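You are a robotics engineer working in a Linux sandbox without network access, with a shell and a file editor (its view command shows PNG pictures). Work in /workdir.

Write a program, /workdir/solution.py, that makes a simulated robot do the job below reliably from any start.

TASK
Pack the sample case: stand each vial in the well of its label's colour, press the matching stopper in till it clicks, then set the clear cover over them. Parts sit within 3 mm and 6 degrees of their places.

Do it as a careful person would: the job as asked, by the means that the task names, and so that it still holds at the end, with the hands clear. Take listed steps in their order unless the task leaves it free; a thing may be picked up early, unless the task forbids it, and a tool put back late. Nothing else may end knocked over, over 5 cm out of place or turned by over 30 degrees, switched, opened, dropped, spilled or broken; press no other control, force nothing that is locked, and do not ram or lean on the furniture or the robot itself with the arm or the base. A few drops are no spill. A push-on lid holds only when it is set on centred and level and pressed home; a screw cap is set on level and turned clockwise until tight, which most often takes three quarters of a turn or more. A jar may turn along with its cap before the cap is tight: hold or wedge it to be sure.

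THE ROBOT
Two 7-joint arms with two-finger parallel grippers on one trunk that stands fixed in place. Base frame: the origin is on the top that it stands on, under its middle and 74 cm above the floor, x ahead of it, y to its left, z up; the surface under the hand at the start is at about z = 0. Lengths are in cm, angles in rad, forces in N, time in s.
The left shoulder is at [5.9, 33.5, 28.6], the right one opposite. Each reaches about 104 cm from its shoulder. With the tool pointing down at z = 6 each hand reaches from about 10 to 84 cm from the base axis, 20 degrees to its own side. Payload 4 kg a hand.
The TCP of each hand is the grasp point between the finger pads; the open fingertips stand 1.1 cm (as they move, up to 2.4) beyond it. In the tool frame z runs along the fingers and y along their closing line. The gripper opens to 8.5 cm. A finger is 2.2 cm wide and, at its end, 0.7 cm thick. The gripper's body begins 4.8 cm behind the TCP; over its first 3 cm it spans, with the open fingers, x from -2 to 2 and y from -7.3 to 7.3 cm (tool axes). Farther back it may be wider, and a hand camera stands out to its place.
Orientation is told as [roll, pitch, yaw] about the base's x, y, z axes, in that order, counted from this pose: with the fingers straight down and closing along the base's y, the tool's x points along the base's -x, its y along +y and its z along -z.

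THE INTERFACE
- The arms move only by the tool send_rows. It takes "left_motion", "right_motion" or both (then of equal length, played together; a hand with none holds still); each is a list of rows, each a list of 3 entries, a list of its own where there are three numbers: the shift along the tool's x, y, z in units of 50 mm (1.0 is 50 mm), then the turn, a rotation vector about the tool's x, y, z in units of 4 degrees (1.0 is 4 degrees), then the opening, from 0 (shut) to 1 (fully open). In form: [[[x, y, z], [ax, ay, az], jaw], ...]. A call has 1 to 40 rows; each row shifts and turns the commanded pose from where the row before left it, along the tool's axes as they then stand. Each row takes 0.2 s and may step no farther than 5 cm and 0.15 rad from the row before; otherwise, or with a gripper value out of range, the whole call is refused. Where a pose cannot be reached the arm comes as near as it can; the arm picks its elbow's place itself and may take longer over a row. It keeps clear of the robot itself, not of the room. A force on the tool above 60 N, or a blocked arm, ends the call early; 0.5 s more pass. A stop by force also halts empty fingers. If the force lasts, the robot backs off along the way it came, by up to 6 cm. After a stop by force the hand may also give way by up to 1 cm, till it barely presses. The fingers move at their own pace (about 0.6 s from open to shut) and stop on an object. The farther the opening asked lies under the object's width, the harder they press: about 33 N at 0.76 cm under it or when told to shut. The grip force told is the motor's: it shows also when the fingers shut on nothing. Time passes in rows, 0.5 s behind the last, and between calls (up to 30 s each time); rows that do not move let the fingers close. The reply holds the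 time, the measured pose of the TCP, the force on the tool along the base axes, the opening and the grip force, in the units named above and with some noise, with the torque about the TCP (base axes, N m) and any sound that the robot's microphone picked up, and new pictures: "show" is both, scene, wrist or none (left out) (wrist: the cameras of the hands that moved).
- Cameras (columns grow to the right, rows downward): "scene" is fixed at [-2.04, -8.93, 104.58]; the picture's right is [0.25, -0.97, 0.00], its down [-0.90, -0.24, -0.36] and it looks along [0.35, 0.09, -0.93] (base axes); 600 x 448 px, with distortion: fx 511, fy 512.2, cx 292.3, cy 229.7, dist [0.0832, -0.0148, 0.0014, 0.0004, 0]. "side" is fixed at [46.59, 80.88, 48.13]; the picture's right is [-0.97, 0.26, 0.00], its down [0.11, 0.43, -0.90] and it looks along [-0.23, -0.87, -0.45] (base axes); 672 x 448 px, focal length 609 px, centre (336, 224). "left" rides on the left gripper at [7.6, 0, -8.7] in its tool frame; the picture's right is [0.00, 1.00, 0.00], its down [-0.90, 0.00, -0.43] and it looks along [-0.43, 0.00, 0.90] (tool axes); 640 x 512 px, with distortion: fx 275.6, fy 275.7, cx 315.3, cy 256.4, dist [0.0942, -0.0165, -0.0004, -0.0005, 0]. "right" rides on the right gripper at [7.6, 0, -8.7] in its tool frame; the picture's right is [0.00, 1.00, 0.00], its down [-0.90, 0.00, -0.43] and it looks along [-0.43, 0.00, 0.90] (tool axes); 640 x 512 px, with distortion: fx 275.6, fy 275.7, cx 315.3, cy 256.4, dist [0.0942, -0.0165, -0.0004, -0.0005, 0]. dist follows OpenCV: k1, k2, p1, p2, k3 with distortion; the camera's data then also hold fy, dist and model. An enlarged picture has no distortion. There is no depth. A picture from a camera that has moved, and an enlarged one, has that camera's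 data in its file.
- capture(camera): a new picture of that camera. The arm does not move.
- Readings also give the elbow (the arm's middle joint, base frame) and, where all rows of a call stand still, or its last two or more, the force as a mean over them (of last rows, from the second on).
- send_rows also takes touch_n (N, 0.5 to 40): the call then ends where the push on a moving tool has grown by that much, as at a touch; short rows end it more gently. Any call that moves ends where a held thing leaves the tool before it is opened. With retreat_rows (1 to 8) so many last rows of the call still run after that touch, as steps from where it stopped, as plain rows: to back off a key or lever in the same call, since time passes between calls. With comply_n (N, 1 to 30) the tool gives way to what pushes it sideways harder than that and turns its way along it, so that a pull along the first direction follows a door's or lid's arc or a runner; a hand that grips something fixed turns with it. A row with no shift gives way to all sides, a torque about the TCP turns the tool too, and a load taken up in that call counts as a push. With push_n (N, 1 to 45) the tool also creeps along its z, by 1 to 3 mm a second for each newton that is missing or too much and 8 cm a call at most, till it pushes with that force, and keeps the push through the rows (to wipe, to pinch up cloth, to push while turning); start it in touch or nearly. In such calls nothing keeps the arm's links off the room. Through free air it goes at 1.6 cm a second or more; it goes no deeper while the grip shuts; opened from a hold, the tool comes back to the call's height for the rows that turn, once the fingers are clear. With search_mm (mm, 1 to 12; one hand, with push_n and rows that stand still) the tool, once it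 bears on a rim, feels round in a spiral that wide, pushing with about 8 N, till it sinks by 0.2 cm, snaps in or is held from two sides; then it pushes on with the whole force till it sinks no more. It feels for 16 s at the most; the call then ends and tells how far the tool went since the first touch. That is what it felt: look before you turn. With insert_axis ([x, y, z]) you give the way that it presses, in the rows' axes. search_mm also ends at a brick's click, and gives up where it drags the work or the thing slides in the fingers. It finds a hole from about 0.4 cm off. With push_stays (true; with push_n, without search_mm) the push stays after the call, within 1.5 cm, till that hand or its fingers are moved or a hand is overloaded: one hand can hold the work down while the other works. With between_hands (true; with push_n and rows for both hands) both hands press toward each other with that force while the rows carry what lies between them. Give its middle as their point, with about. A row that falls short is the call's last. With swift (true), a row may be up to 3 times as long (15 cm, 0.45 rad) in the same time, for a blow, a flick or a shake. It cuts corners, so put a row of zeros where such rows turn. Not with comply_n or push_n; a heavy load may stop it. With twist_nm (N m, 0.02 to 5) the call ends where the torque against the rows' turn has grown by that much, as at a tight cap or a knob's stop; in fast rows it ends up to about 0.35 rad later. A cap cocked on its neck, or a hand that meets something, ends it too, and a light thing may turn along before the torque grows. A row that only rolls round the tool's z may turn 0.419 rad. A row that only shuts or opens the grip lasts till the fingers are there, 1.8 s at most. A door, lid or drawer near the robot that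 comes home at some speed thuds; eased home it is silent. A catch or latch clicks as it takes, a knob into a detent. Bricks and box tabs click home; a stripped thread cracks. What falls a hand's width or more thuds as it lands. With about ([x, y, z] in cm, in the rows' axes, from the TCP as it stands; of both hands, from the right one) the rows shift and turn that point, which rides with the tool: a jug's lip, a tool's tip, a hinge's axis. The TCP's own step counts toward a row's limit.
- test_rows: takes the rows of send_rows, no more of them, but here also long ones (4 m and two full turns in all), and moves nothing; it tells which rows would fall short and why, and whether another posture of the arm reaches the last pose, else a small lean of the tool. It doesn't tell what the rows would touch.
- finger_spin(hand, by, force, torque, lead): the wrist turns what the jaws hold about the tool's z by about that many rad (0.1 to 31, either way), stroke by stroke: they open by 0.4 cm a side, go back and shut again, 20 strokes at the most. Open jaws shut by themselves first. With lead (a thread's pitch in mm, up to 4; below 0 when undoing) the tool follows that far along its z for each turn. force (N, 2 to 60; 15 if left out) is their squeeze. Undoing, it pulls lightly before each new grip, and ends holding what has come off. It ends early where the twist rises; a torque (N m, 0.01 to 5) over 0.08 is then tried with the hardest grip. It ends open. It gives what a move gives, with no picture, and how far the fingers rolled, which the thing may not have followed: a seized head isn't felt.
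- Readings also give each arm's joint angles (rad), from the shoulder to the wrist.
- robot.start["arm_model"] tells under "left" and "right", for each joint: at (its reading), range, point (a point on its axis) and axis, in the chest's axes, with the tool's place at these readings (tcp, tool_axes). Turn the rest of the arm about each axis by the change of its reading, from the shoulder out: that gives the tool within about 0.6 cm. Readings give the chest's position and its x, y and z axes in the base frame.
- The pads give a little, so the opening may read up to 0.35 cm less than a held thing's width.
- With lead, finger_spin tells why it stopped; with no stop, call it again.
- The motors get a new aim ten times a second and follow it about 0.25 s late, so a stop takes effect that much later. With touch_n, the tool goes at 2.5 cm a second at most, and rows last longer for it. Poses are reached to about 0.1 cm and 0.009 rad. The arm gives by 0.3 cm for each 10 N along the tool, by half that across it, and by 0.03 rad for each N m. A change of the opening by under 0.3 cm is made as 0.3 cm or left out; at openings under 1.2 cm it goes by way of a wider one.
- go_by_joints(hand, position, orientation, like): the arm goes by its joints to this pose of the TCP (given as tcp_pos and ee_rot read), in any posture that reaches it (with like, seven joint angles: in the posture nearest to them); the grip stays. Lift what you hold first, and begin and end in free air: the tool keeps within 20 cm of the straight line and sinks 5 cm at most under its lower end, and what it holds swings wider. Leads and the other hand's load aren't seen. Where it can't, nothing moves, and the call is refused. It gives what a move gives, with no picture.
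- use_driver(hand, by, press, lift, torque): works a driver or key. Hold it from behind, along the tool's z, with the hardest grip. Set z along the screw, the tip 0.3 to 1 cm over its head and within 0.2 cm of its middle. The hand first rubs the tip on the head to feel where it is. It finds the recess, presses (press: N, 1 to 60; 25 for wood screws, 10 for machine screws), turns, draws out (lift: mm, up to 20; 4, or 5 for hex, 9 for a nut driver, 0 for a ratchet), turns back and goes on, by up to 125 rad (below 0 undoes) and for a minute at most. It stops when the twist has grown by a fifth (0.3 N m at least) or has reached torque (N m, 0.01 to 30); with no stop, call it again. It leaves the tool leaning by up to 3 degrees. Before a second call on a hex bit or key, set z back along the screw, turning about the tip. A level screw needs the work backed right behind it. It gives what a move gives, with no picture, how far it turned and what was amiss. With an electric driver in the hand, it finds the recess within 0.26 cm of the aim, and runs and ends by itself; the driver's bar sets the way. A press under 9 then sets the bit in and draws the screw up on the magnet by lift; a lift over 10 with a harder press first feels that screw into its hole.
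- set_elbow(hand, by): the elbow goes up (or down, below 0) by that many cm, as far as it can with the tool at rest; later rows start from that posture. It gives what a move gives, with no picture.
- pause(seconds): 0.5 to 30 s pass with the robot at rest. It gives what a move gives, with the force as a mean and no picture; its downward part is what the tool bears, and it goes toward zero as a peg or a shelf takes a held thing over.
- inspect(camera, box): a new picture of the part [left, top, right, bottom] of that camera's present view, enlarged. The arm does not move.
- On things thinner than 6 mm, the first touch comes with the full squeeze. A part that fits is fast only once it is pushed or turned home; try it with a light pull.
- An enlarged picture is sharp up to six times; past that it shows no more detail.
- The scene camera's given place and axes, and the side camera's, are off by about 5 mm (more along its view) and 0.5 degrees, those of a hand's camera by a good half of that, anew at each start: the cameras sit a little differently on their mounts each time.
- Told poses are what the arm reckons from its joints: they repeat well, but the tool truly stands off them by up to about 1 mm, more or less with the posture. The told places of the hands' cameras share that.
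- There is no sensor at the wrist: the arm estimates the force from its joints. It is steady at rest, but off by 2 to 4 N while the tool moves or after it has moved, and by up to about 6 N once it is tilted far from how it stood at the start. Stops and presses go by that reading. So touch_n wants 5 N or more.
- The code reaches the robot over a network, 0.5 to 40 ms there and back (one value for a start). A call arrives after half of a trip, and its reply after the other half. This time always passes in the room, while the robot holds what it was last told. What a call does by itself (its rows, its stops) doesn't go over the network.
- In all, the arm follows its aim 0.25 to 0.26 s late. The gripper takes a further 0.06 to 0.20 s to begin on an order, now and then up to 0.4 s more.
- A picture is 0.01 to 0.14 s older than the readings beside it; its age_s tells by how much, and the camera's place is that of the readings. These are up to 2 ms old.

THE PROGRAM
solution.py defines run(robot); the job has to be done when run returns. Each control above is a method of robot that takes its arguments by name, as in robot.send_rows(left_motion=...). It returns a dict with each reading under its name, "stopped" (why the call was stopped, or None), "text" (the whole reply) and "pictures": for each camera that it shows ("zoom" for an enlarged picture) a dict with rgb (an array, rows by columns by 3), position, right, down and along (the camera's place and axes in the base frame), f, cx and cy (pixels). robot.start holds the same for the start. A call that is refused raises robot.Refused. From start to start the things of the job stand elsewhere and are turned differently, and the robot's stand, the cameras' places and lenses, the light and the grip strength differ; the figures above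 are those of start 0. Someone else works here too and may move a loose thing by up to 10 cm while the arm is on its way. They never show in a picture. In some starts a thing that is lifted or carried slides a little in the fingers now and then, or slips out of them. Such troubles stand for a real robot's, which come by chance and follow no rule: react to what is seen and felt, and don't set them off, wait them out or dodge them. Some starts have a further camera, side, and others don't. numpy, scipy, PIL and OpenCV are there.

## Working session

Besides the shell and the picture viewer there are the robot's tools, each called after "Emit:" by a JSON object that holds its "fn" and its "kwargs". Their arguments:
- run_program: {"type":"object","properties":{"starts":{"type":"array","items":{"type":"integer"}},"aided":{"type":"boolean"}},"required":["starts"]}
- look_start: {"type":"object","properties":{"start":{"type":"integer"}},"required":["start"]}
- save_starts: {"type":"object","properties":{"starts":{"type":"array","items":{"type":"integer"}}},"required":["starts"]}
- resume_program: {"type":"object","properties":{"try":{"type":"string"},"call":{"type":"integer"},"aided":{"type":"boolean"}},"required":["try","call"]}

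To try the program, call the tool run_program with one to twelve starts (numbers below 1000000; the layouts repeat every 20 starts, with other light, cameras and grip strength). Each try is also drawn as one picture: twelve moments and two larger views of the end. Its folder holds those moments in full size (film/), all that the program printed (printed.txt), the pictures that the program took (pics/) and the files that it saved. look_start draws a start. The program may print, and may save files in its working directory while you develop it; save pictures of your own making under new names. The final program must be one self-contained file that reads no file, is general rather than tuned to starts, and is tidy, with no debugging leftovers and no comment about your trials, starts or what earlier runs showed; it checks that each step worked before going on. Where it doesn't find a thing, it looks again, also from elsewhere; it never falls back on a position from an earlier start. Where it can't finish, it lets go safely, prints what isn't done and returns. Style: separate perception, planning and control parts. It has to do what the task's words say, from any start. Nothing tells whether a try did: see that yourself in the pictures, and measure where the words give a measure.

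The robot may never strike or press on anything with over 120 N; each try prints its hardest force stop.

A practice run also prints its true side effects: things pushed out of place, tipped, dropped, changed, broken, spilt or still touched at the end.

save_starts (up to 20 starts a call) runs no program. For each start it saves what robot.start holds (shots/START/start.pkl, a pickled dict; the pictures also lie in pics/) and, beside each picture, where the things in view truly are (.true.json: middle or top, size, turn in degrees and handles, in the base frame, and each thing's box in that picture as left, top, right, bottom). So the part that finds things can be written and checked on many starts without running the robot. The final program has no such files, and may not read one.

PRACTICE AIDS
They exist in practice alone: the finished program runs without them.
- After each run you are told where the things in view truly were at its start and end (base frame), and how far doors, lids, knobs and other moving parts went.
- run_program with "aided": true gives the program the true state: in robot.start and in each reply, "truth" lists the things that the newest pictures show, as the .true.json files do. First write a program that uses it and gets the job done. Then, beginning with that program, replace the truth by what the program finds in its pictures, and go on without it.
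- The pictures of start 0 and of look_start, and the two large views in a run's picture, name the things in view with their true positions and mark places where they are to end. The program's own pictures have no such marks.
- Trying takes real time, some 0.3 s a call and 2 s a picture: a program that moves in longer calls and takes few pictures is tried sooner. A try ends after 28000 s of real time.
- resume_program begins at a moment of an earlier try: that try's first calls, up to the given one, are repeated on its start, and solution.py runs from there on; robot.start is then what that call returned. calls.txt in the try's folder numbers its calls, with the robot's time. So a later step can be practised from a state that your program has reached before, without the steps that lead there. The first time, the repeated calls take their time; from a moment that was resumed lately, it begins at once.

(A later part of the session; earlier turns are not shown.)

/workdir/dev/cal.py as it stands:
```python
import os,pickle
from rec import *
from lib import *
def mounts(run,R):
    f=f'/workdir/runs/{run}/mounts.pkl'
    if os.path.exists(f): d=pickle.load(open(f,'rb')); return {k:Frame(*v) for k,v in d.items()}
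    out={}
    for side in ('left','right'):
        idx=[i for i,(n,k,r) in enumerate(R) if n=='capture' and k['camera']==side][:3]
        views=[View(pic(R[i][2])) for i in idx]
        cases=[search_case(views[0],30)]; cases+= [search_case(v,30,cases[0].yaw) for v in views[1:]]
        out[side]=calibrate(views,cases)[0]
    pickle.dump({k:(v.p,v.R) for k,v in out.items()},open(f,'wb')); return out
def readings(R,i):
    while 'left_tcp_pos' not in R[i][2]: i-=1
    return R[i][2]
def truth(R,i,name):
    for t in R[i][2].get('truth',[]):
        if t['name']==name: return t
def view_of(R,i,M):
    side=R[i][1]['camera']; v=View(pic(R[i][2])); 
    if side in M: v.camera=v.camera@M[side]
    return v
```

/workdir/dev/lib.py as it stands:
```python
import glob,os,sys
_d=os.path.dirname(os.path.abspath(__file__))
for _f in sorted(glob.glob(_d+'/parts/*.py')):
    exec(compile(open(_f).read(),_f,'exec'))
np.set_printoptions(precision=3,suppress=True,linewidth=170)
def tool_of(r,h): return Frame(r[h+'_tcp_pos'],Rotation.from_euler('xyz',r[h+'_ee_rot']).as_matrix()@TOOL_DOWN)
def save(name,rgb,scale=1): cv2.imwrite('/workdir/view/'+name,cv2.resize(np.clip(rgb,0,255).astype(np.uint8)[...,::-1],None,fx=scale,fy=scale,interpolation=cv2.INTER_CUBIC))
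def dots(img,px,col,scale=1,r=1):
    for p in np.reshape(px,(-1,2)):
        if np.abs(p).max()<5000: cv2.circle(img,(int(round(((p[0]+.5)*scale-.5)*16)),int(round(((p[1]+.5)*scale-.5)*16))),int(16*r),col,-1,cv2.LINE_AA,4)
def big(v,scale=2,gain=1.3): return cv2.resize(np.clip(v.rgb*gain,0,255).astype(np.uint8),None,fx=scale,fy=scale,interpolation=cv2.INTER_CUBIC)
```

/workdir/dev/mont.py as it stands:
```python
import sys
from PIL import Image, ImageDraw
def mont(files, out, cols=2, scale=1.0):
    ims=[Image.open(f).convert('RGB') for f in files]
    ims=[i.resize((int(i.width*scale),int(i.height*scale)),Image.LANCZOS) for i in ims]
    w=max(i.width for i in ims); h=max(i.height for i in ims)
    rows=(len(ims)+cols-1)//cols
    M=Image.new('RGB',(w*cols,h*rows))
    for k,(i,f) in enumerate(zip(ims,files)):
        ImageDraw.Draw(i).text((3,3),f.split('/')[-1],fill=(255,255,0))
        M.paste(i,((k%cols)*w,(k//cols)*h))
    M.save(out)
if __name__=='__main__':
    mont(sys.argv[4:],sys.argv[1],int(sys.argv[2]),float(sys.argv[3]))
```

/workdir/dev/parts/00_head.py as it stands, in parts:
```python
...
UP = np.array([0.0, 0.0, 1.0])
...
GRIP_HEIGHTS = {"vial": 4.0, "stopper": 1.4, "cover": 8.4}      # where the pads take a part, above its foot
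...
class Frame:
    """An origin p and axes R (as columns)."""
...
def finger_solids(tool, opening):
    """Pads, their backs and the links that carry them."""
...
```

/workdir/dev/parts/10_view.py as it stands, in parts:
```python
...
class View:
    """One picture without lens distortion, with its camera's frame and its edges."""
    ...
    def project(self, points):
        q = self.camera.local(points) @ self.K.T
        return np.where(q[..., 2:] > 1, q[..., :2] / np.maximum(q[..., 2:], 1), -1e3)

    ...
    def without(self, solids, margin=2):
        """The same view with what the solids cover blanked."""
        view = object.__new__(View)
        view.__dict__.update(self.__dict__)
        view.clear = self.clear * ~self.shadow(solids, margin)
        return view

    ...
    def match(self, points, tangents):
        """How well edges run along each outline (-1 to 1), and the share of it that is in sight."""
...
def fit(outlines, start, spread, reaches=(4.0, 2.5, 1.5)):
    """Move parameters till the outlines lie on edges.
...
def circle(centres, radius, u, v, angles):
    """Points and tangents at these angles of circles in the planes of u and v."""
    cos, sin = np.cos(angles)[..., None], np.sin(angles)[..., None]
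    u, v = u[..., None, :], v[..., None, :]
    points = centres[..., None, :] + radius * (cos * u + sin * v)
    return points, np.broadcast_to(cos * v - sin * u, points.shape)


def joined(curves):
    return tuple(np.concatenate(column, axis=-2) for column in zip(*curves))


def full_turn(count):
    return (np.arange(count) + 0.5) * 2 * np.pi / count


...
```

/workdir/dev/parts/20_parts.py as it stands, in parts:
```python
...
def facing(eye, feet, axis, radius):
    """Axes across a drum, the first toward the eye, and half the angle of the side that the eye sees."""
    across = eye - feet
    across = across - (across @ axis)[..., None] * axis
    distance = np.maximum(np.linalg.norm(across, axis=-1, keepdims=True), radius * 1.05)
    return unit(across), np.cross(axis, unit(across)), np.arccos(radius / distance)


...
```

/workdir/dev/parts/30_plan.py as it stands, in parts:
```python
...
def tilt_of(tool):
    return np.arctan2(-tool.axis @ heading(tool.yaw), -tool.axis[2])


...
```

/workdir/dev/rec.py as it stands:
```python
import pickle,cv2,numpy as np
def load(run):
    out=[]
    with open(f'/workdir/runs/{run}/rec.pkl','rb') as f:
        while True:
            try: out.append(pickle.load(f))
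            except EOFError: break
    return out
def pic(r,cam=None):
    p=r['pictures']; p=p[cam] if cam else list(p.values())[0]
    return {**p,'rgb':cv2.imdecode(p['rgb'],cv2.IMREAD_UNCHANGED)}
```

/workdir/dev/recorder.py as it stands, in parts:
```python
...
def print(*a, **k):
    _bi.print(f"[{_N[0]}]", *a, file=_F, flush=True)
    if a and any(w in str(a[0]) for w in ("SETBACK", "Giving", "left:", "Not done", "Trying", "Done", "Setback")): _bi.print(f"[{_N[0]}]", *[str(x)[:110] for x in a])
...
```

View /workdir/view/a.png

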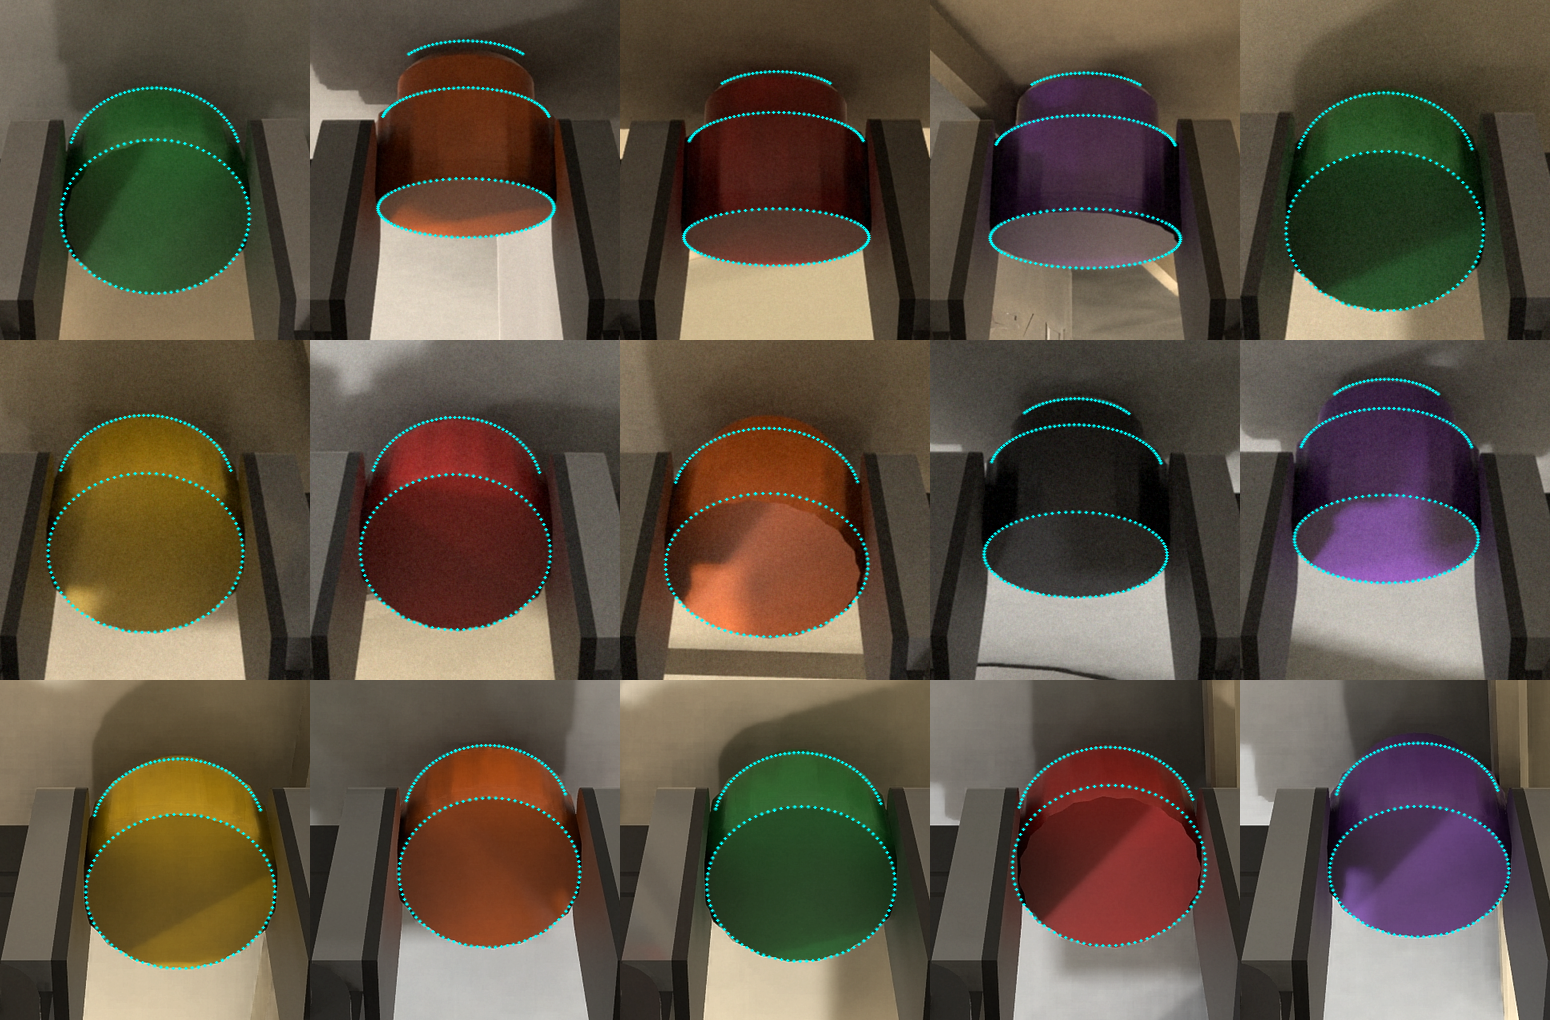

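```bash
cd /workdir && cat > dev/t_geo2.py <<'E'
import sys; sys.path.insert(0,'/workdir/dev')
from cal import *
import pickle
def collect(runs):
    data=[]
    for run in runs:
        R=load(run); M=mounts(run,R)
        for i,(n,k,r) in enumerate(R):
            if n=='inspect':
                side=k['camera']; rd=readings(R,i); tool=tool_of(rd,side)
                for t in r['truth']:
                    kind=t['name'].split()[-1]
                    if kind=='case': continue
                    h={'vial':5.5,'stopper':2.0,'cover':9.2}[kind]
                    foot=np.array(t['centre'])-h/2*UP
                    if np.linalg.norm(foot+GRIP_HEIGHTS[kind]*UP-tool.p-1.8*tool.axis)<1.0:
                        data.append((run,i,pic(r),M[side].p,M[side].R,tool.p,tool.R,rd[side+'_opening'],kind,foot,t))
    return data
if __name__=='__main__':
    data=collect(('007_start15','007_start0','007_start1')); pickle.dump(data,open('/workdir/dev/zooms.pkl','wb')); print(len(data))
E
python3 dev/t_geo2.py
cat > dev/t_geo3.py <<'E'
import sys; sys.path.insert(0,'/workdir/dev')
from cal import *
import pickle
data=pickle.load(open('/workdir/dev/zooms.pkl','rb'))
def outl(v,fr,g,kind):
    r,lo,hi,rt=g
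    u,w,half=facing(v.camera.p,fr.p,fr.axis,r)
    top=full_turn(90) if kind=='stopper' else full_turn(90)
    return joined([circle(fr.p+hi*fr.axis,rt,u,w,top),circle(fr.p+lo*fr.axis,r,u,w,half*np.linspace(-.9,.9,50))])
for want,g0 in (('stopper',(1.27,.8,2.0,1.19)),('vial',(1.2,2.5,5.0,1.2)),('cover',(1.1,7.3,9.12,1.02))):
    ims=[];G=[]
    for run,i,p,mp,mR,tp,tR,op,kind,foot,t in data:
        if kind!=want or t['tilt']>1: continue
        tool=Frame(tp,tR); v=View(p); v.camera=v.camera@Frame(mp,mR); v=v.without(finger_solids(tool,op+.1),1)
        q=fit(lambda q:[(v,*outl(v,Frame(q[:3]),q[3:],kind))],(*foot,*g0),(.15,.15,.05,.05,.1,.001,.05),(14,9,6,4))
        m=float(v.match(*outl(v,Frame(q[:3]),q[3:],kind))[0])
        print(run[4:],i,t['name'][:14].ljust(14),'tilt',round(tilt_of(tool),2),'d(tool)',((q[:3]-foot)@tool.R).round(2),q[3:].round(3),round(m,2)) if want!='vial' or len(G)%4==0 else 0
        G.append([*((q[:3]-foot)@tool.R),*q[3:]])
        im=big(v,1); dots(im,v.project(outl(v,Frame(q[:3]),q[3:],kind)[0]),(0,255,255)); ims.append(im[60:500,160:490])
    print(want,np.median(G,0),np.std(G,0))
    if want!='stopper': save(want+'.png',np.hstack(ims[::max(len(ims)//5,1)][:5]))
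E
python3 dev/t_geo3.py; python3 - <<'E'
import cv2,numpy as np
a=cv2.imread('/workdir/view/vial.png');b=cv2.imread('/workdir/view/cover.png')
b=np.pad(b,((0,0),(0,a.shape[1]-b.shape[1]),(0,0)));cv2.imwrite('/workdir/view/a.png',np.vstack([a,b]))
E
```

```text
91
start15 722 orange stopper tilt -0.6 d(tool) [-0.12 -0.1   0.03] [1.272 0.781 2.    1.193] 0.76
start15 725 orange stopper tilt -0.61 d(tool) [-0.21  0.09  0.06] [1.273 0.778 2.    1.199] 0.74
start15 731 orange stopper tilt -0.61 d(tool) [-0.21  0.1   0.06] [1.274 0.771 2.    1.205] 0.74
start15 745 red stopper    tilt -0.6 d(tool) [-0.1   0.13  0.02] [1.271 0.777 2.    1.197] 0.75
start15 748 red stopper    tilt -0.61 d(tool) [-0.24  0.02  0.06] [1.274 0.763 2.    1.209] 0.69
start15 754 red stopper    tilt -0.6 d(tool) [ 0.01  0.   -0.01] [1.275 0.762 2.    1.185] 0.0
start0 175 green stopper  tilt -0.0 d(tool) [ 0.06 -0.02  0.01] [1.257 0.791 2.    1.181] 0.61
start0 178 green stopper  tilt 0.0 d(tool) [0.05 0.05 0.01] [1.258 0.799 2.    1.18 ] 0.64
start0 184 green stopper  tilt -0.01 d(tool) [0.06 0.03 0.01] [1.263 0.79  2.    1.187] 0.65
start0 215 yellow stopper tilt 0.0 d(tool) [-0.01  0.01  0.  ] [1.259 0.789 2.    1.179] 0.59
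start0 218 yellow stopper tilt 0.0 d(tool) [ 0.1  -0.01  0.01] [1.253 0.774 2.    1.174] 0.67
start0 247 red stopper    tilt 0.0 d(tool) [0.04 0.   0.  ] [1.273 0.801 2.    1.187] 0.62
start0 250 red stopper    tilt 0.0 d(tool) [ 0.1  -0.03  0.01] [1.263 0.785 2.    1.186] 0.7
start0 279 black stopper  tilt -0.45 d(tool) [ 0.03 -0.04 -0.  ] [1.257 0.81  2.    1.179] 0.62
start0 282 black stopper  tilt -0.45 d(tool) [-0.12  0.13  0.03] [1.262 0.789 2.    1.188] 0.67
start0 302 purple stopper tilt -0.45 d(tool) [ 0.01 -0.04  0.  ] [1.259 0.803 2.    1.177] 0.64
start0 305 purple stopper tilt -0.45 d(tool) [-0.08  0.12  0.02] [1.264 0.8   2.    1.179] 0.68
start1 193 yellow stopper tilt -0.0 d(tool) [-0.07  0.04 -0.  ] [1.261 0.79  2.    1.184] 0.85
start1 196 yellow stopper tilt 0.0 d(tool) [-0.18 -0.04 -0.02] [1.263 0.76  2.    1.186] 0.85
start1 202 yellow stopper tilt -0.0 d(tool) [-0.12 -0.05 -0.01] [1.262 0.769 2.    1.192] 0.82
start1 215 orange stopper tilt 0.0 d(tool) [-0.07  0.07 -0.  ] [1.259 0.782 2.    1.187] 0.83
start1 218 orange stopper tilt 0.0 d(tool) [-0.02 -0.09  0.  ] [1.26  0.798 2.    1.186] 0.83
start1 230 green stopper  tilt 0.0 d(tool) [-0.11 -0.05 -0.01] [1.267 0.788 2.    1.187] 0.83
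start1 233 green stopper  tilt -0.0 d(tool) [ 0.02 -0.09  0.  ] [1.256 0.764 2.    1.185] 0.77
start1 246 red stopper    tilt 0.0 d(tool) [-0.14 -0.05 -0.01] [1.267 0.806 2.    1.183] 0.86
start1 249 red stopper    tilt 0.01 d(tool) [-0.11 -0.07 -0.01] [1.259 0.765 2.    1.188] 0.83
start1 262 purple stopper tilt -0.15 d(tool) [-0.13 -0.02  0.01] [1.267 0.796 2.    1.182] 0.83
start1 265 purple stopper tilt -0.15 d(tool) [-0.08 -0.07  0.01] [1.266 0.796 2.    1.179] 0.8
start1 309 black stopper  tilt -0.6 d(tool) [-0.18  0.12  0.06] [1.259 0.792 2.    1.186] 0.74
start1 312 black stopper  tilt -0.6 d(tool) [-0.07 -0.05  0.03] [1.256 0.799 2.    1.175] 0.77
start1 318 black stopper  tilt -0.6 d(tool) [-0.06 -0.08  0.02] [1.252 0.778 2.    1.206] 0.76
stopper [-0.067 -0.016  0.006  1.262  0.789  2.     1.186] [0.093 0.069 0.021 0.006 0.014 0.    0.009]
start15 201 orange vial    tilt -0.0 d(tool) [ 0.05 -0.02  0.  ] [1.212 2.462 5.    1.194] 0.79
start15 393 yellow vial    tilt -0.0 d(tool) [ 0.04 -0.02  0.  ] [1.21  2.463 5.    1.194] 0.87
start15 604 purple vial    tilt 0.0 d(tool) [ 0.02 -0.1  -0.  ] [1.21  2.45  5.    1.189] 0.77
start15 632 black vial     tilt 0.0 d(tool) [ 0.06 -0.04  0.  ] [1.201 2.456 5.    1.199] 0.83
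start0 61 blue vial      tilt 0.01 d(tool) [ 0.01  0.05 -0.  ] [1.206 2.431 5.    1.201] 0.95
start0 89 orange vial    tilt -0.0 d(tool) [-0.02  0.06 -0.01] [1.204 2.421 5.    1.203] 0.96
start0 117 black vial     tilt -0.01 d(tool) [ 0.04 -0.06 -0.  ] [1.211 2.437 5.    1.202] 0.97
start0 145 purple vial    tilt -0.0 d(tool) [-0.05  0.08 -0.01] [1.206 2.418 5.    1.201] 0.94
start1 79 orange vial    tilt -0.0 d(tool) [ 0.06  0.05 -0.  ] [1.204 2.431 5.    1.204] 0.95
start1 107 green vial     tilt -0.0 d(tool) [0.1  0.02 0.  ] [1.205 2.424 5.    1.208] 0.96
start1 135 purple vial    tilt 0.0 d(tool) [ 0.01 -0.02 -0.01] [1.202 2.427 5.    1.205] 0.96
start1 163 black vial     tilt 0.0 d(tool) [ 0.06 -0.04 -0.  ] [1.214 2.442 5.    1.205] 0.98
vial [ 0.021  0.001 -0.004  1.212  2.442  5.     1.202] [0.05  0.046 0.006 0.012 0.019 0.    0.006]
start0 318 case cover     tilt -0.0 d(tool) [0.01 0.   0.  ] [1.102 7.217 9.12  0.954] 0.89
start0 321 case cover     tilt -0.01 d(tool) [0.04 0.06 0.01] [1.098 7.229 9.12  0.951] 0.84
start1 331 case cover     tilt -0.0 d(tool) [-0.13 -0.05 -0.01] [1.107 7.213 9.12  0.956] 0.94
start1 334 case cover     tilt 0.0 d(tool) [ 0.06 -0.05  0.01] [1.108 7.205 9.12  0.953] 0.94
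cover [ 0.025 -0.024  0.005  1.105  7.215  9.12   0.954] [0.074 0.045 0.007 0.004 0.008 0.    0.002]
```

View /workdir/view/a.png

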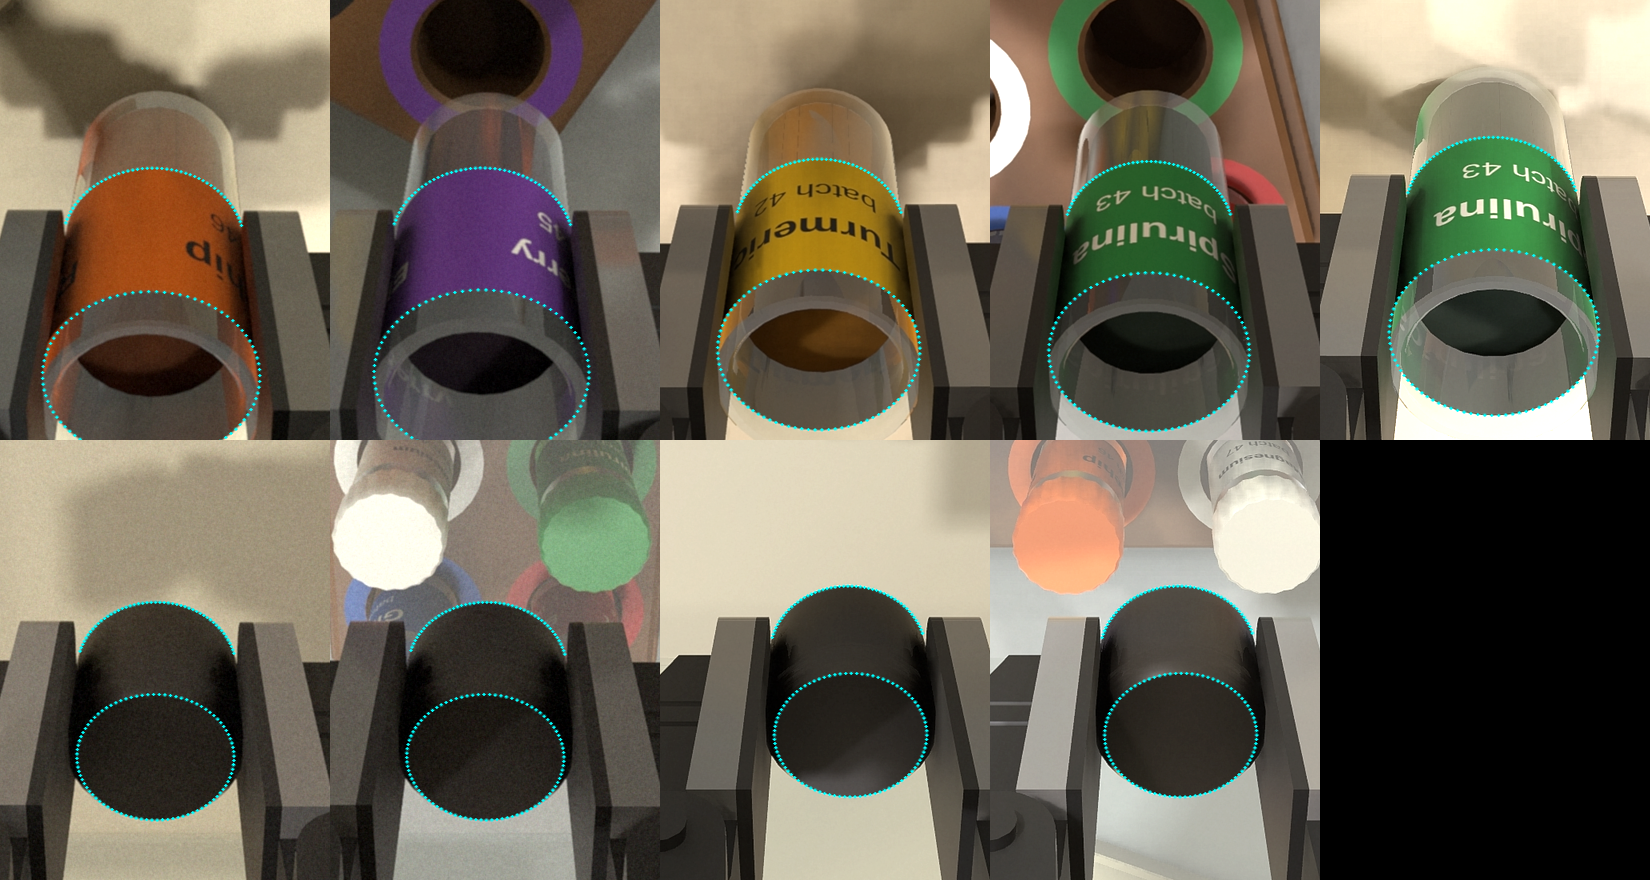

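```bash
cd /workdir && for s in 0 1; do grep -E "stopper [0-9]|touch|search|push|heard|stopped|cover [0-9]|spin|closed 2.[25]" runs/007_start$s/log.txt | sed -n '9,200p' | cut -c1-110; echo; done | grep -v "touch.*\[-\?0\.0[0-9]* .*None$" | head -120
```

```text
[167] green stopper 244.1
[174]   closed 2.52 [ 0.03 -0.08 -0.06]
[187]    stopped: stopped in row 5 (right hand): it sank and bears again, or is held from two sides; the comma
[187]   search [-0.16 -0.3  -0.17] [-0.7, -1.1, 1.6] None
[188]   push 18 [-0.08 -0.2  -0.22] [-2.2, -1.8, 17.1] None
[189]    heard: snap
[189]   push 24 [-0.1  -0.2  -0.32] [-3.0, -2.5, 25.2] snap
[192] white stopper 282.8
[197]   closed 2.52 [-0.01  0.01 -0.14]
[203]   touch [-0.   -0.01 -0.09] [0.4, -1.1, 1.0] None
[204]   push 18 [ 0.03 -0.02 -0.17] [-2.0, -4.4, 17.0] None
[205]   push 24 [ 0.03  0.03 -0.2 ] [-2.3, -4.8, 21.1] None
[206]   push 28 [ 0.08  0.03 -0.22] [-3.5, -5.4, 27.9] None
[209] yellow stopper 305.2
[214]   closed 2.56 [0.02 0.02 0.07]
[220]   touch [ 0.04 -0.06 -0.06] [-1.3, -1.4, 3.3] None
[221]   push 18 [ 0.07  0.05 -0.11] [-3.1, -3.1, 17.7] None
[222]    heard: snap
[222]   push 24 [ 0.08  0.03 -0.24] [-4.3, -3.6, 24.4] snap
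[225] blue stopper 329.1
[230]   closed 2.52 [ 0.06 -0.05 -0.11]
[236]   touch [-0.16  0.1  -0.16] [-1.5, -0.2, 2.7] None
[237]   push 18 [-0.09  0.11 -0.18] [-4.1, -1.2, 16.4] None
[238]    heard: snap
[238]   push 24 [-0.12  0.09 -0.31] [-5.4, -2.8, 25.5] snap
[241] red stopper 352.0
[246]   closed 2.52 [ 0.   -0.06 -0.06]
[253]   push 18 [0.1  0.15 0.2 ] [-1.0, -2.8, 17.3] None
[254]    heard: snap
[254]   push 24 [0.13 0.23 0.11] [-1.4, -4.2, 24.6] snap
[257] orange stopper 373.9
[268]   touch [ 0.03 -0.03 -0.21] [-0.7, -1.7, 7.4] None
[269]   push 18 [ 0.09  0.02 -0.31] [-1.3, -3.1, 17.0] None
[270]    heard: snap
[270]   push 24 [ 0.13  0.06 -0.43] [-3.3, -4.5, 24.1] snap
[273] black stopper 396.0
[278]   closed 2.52 [-0.07 -0.01 -0.06]
[284]   touch [0.14 0.03 1.  ] [-0.8, -0.8, -0.5] None
[291]    stopped: stopped in row 5 (right hand): it sank and bears again, or is held from two sides; the comma
[291]   search [-0.25  0.42  0.38] [1.1, -1.4, 1.5] None
[292]   push 18 [-0.21  0.46  0.26] [-0.6, -3.7, 17.7] None
[293]    heard: snap
[293]   push 24 [-0.17  0.44  0.15] [-1.3, -4.7, 24.2] snap
[296] purple stopper 431.0
[301]   closed 2.52 [-0.   -0.11  0.04]
[308]   push 18 [-0.03  0.15  0.22] [-1.7, -1.9, 18.0] None
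[309]    heard: snap
[309]   push 24 [-0.01  0.17  0.11] [-3.8, -2.5, 24.3] snap
[312] clear cover 455.2
[317]   closed 2.2 [-0.02  0.06  0.02]
[322]   spin 3.141314350135744 3.1602107811817826

[185] yellow stopper 270.8
[192]   closed 2.55 [ 0.06  0.01 -0.05]
[205]    stopped: stopped in row 5 (right hand): it sank and bears again, or is held from two sides; the comma
[205]   search [-0.34 -0.15 -0.13] [-0.2, 1.8, 1.4] None
[206]    heard: snap
[206]   push 18 [-0.26 -0.08 -0.31] [-2.0, -1.0, 17.7] snap
[209] orange stopper 310.0
[214]   closed 2.53 [-0.02 -0.    0.06]
[221]    heard: snap
[221]   push 18 [0.04 0.14 0.15] [-0.5, 1.5, 17.1] snap
[224] green stopper 334.0
[229]   closed 2.53 [-0.04 -0.06 -0.03]
[236]   push 18 [-0.02 -0.06 -0.15] [-1.9, -2.4, 17.5] None
[237]    heard: snap
[237]   push 24 [ 0.05  0.01 -0.26] [-1.7, -3.9, 25.3] snap
[240] red stopper 355.9
[245]   closed 2.53 [0.03 0.01 0.08]
[251]   touch [ 0.08 -0.02  0.28] [0.1, 0.5, 1.7] None
[252]   push 18 [0.1  0.07 0.23] [-1.0, -0.5, 16.6] None
[253]    heard: snap
[253]   push 24 [0.13 0.13 0.14] [0.7, -0.1, 22.2] snap
[256] purple stopper 378.4
[261]   closed 2.53 [-0.04  0.04  0.05]
[268]    heard: snap
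[268]   push 18 [0.08 0.07 0.14] [-0.8, 0.4, 16.8] snap
[271] blue stopper 398.4
[276]   closed 2.53 [-0.04  0.06 -0.11]
[282]   touch [ 0.15  0.01 -0.14] [1.4, 2.2, 0.1] None
[283]   push 18 [ 0.16  0.05 -0.19] [1.1, -0.5, 17.6] None
[284]   push 24 [ 0.17  0.06 -0.2 ] [0.8, -0.2, 22.2] None
[285]    heard: snap
[285]   push 28 [ 0.21  0.06 -0.6 ] [-1.7, -1.9, 23.7] snap
[288] white stopper 424.8
[293]   closed 2.53 [ 0.1  -0.01  0.11]
[300]    heard: snap
[300]   push 18 [0.16 0.01 0.11] [0.2, 0.0, 17.2] snap
[303] black stopper 447.9
[308]   closed 2.53 [ 0.06 -0.01  0.07]
[320]   touch [-0.1  -0.06  0.94] [0.8, 2.3, 0.3] None
[321]    stopped: stopped in row 5 (right hand): it sank and bears again, or is held from two sides; the comma
[321]   search [0.27 0.34 0.32] [0.3, 1.0, 1.8] None
[322]    heard: snap
[322]   push 18 [0.3  0.39 0.11] [-0.8, 0.9, 16.0] snap
[325] clear cover 485.4
[330]   closed 2.21 [ 0.05  0.06 -0.05]
[335]   spin -1.5797132625973171 -1.576687918961205
[336]   touch [ 0.03  0.01 -0.08] [-0.2, 0.2, -3.4] None
```

```bash
cd /workdir && python3 dev/mont.py view/a.png 5 0.62 $(for s in $(seq 0 19); do ls shots/$s/pics/*scene.png; done) && ls view/a.png
```

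```text
view/a.png
```

View /workdir/view/a.png

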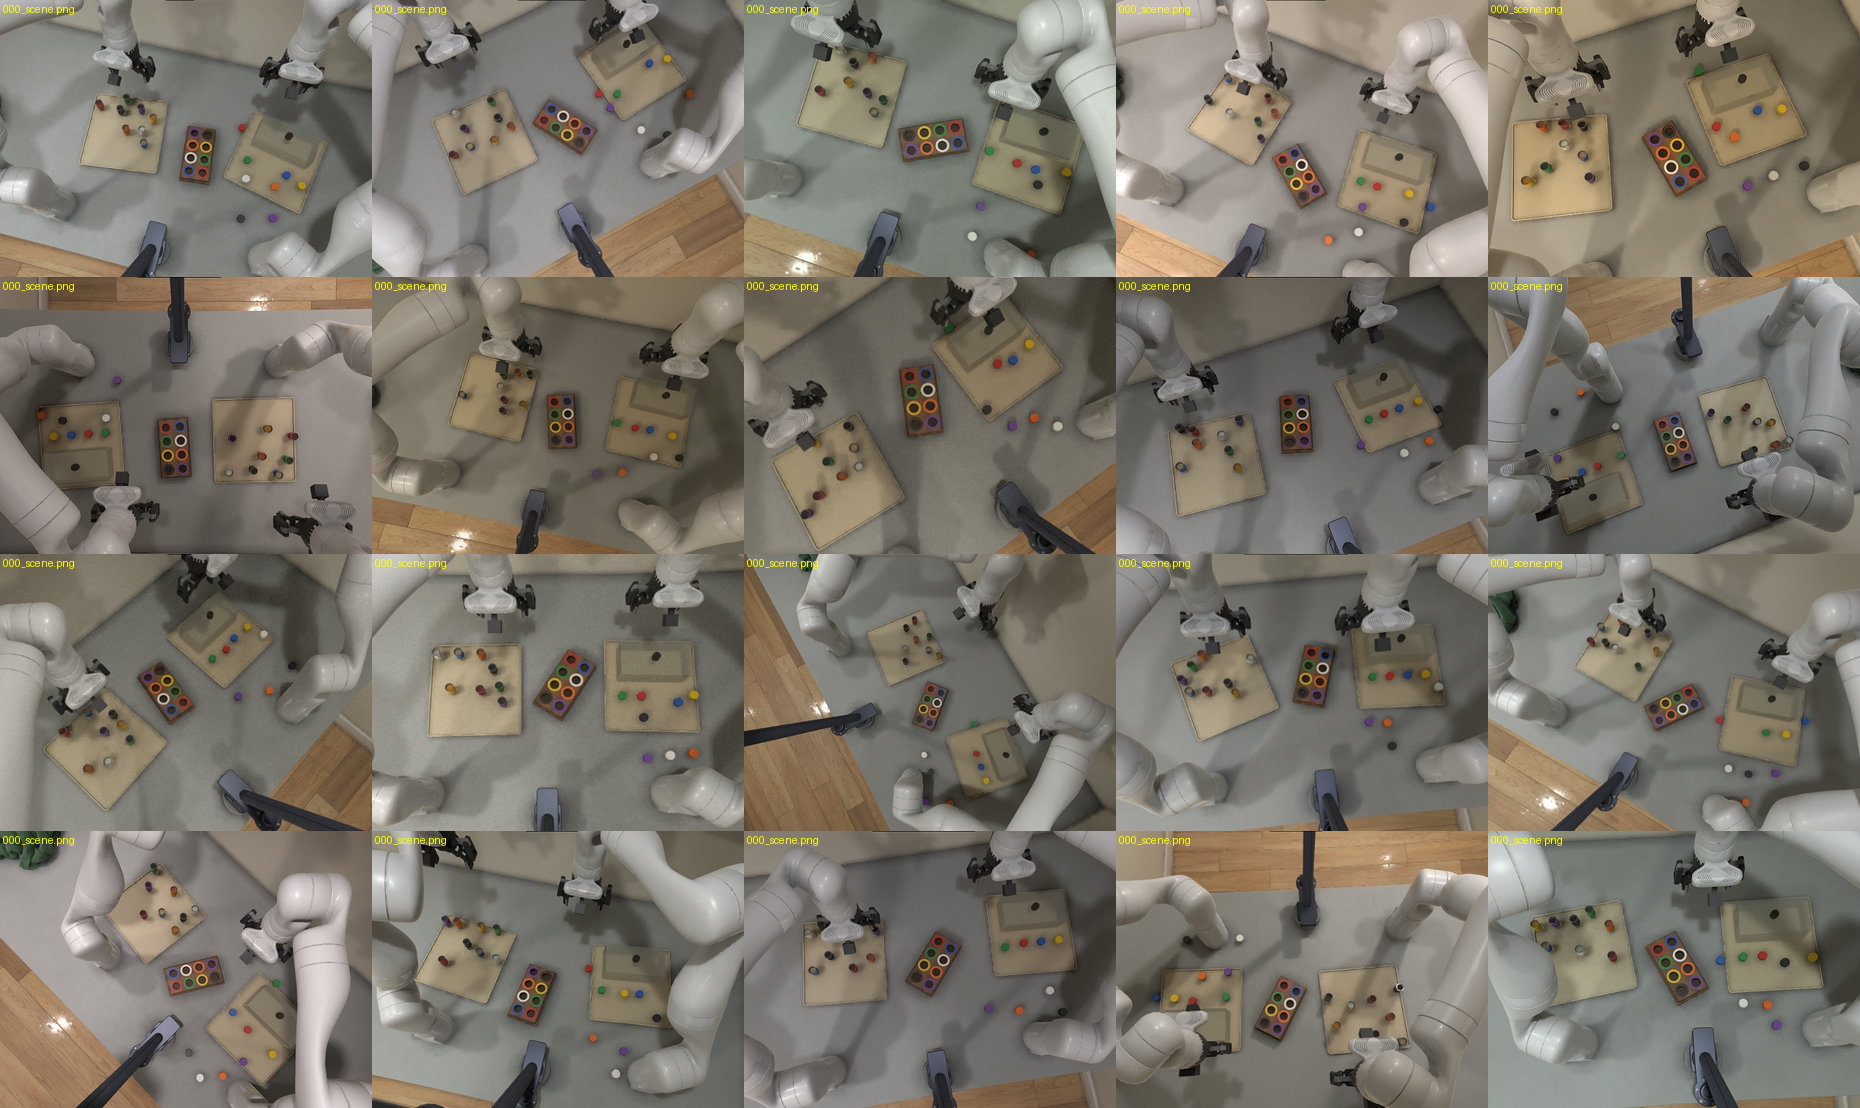

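```bash
cd /workdir && grep -n "case" runs/007_start0/log.txt | tail -8;  grep -n "case" runs/007_start1/log.txt | tail -3; python3 - <<'E'
import sys; sys.path.insert(0,'/workdir/dev')
from cal import *
ims=[]
for run,i in (('007_start0',322),('007_start1',335)):
    R=load(run); M=mounts(run,R); v=view_of(R,i,M); ims.append(big(v,1.5,1.2))
save('a.png',np.hstack(ims))
E
```

```text
187:[283]   case [33.89 -5.9   0.  ] 0.0985 0.34 0.31
190:[289]   case [33.9 -5.9  0. ] 0.0982 0.33 0.31
197:[296]   case [33.91 -5.93  0.  ] 0.0981 0.34 0.33
204:[306]   case [33.88 -5.92  0.  ] 0.0987 0.38 0.35
209:[312]   case [33.89 -5.93  0.  ] 0.0989 0.4 0.37
217:[322]   case [33.85 -5.98  0.  ] 0.0968 0.28 0.56
218:[322]   case again [31.86 -3.21  0.  ] 0.8126 0.07 0.55
219:[322] SETBACK the case is not where it was None None [33.89 -5.98 19.12] 2.2
217:[325]   case [ 30.11 -12.66   0.  ] 0.5124 0.34 0.27
225:[335]   case [ 30.12 -12.6    0.  ] 0.5125 0.51 0.6
227:[339]   case [ 30.11 -12.58   0.  ] 0.5132 0.54 0.6
```

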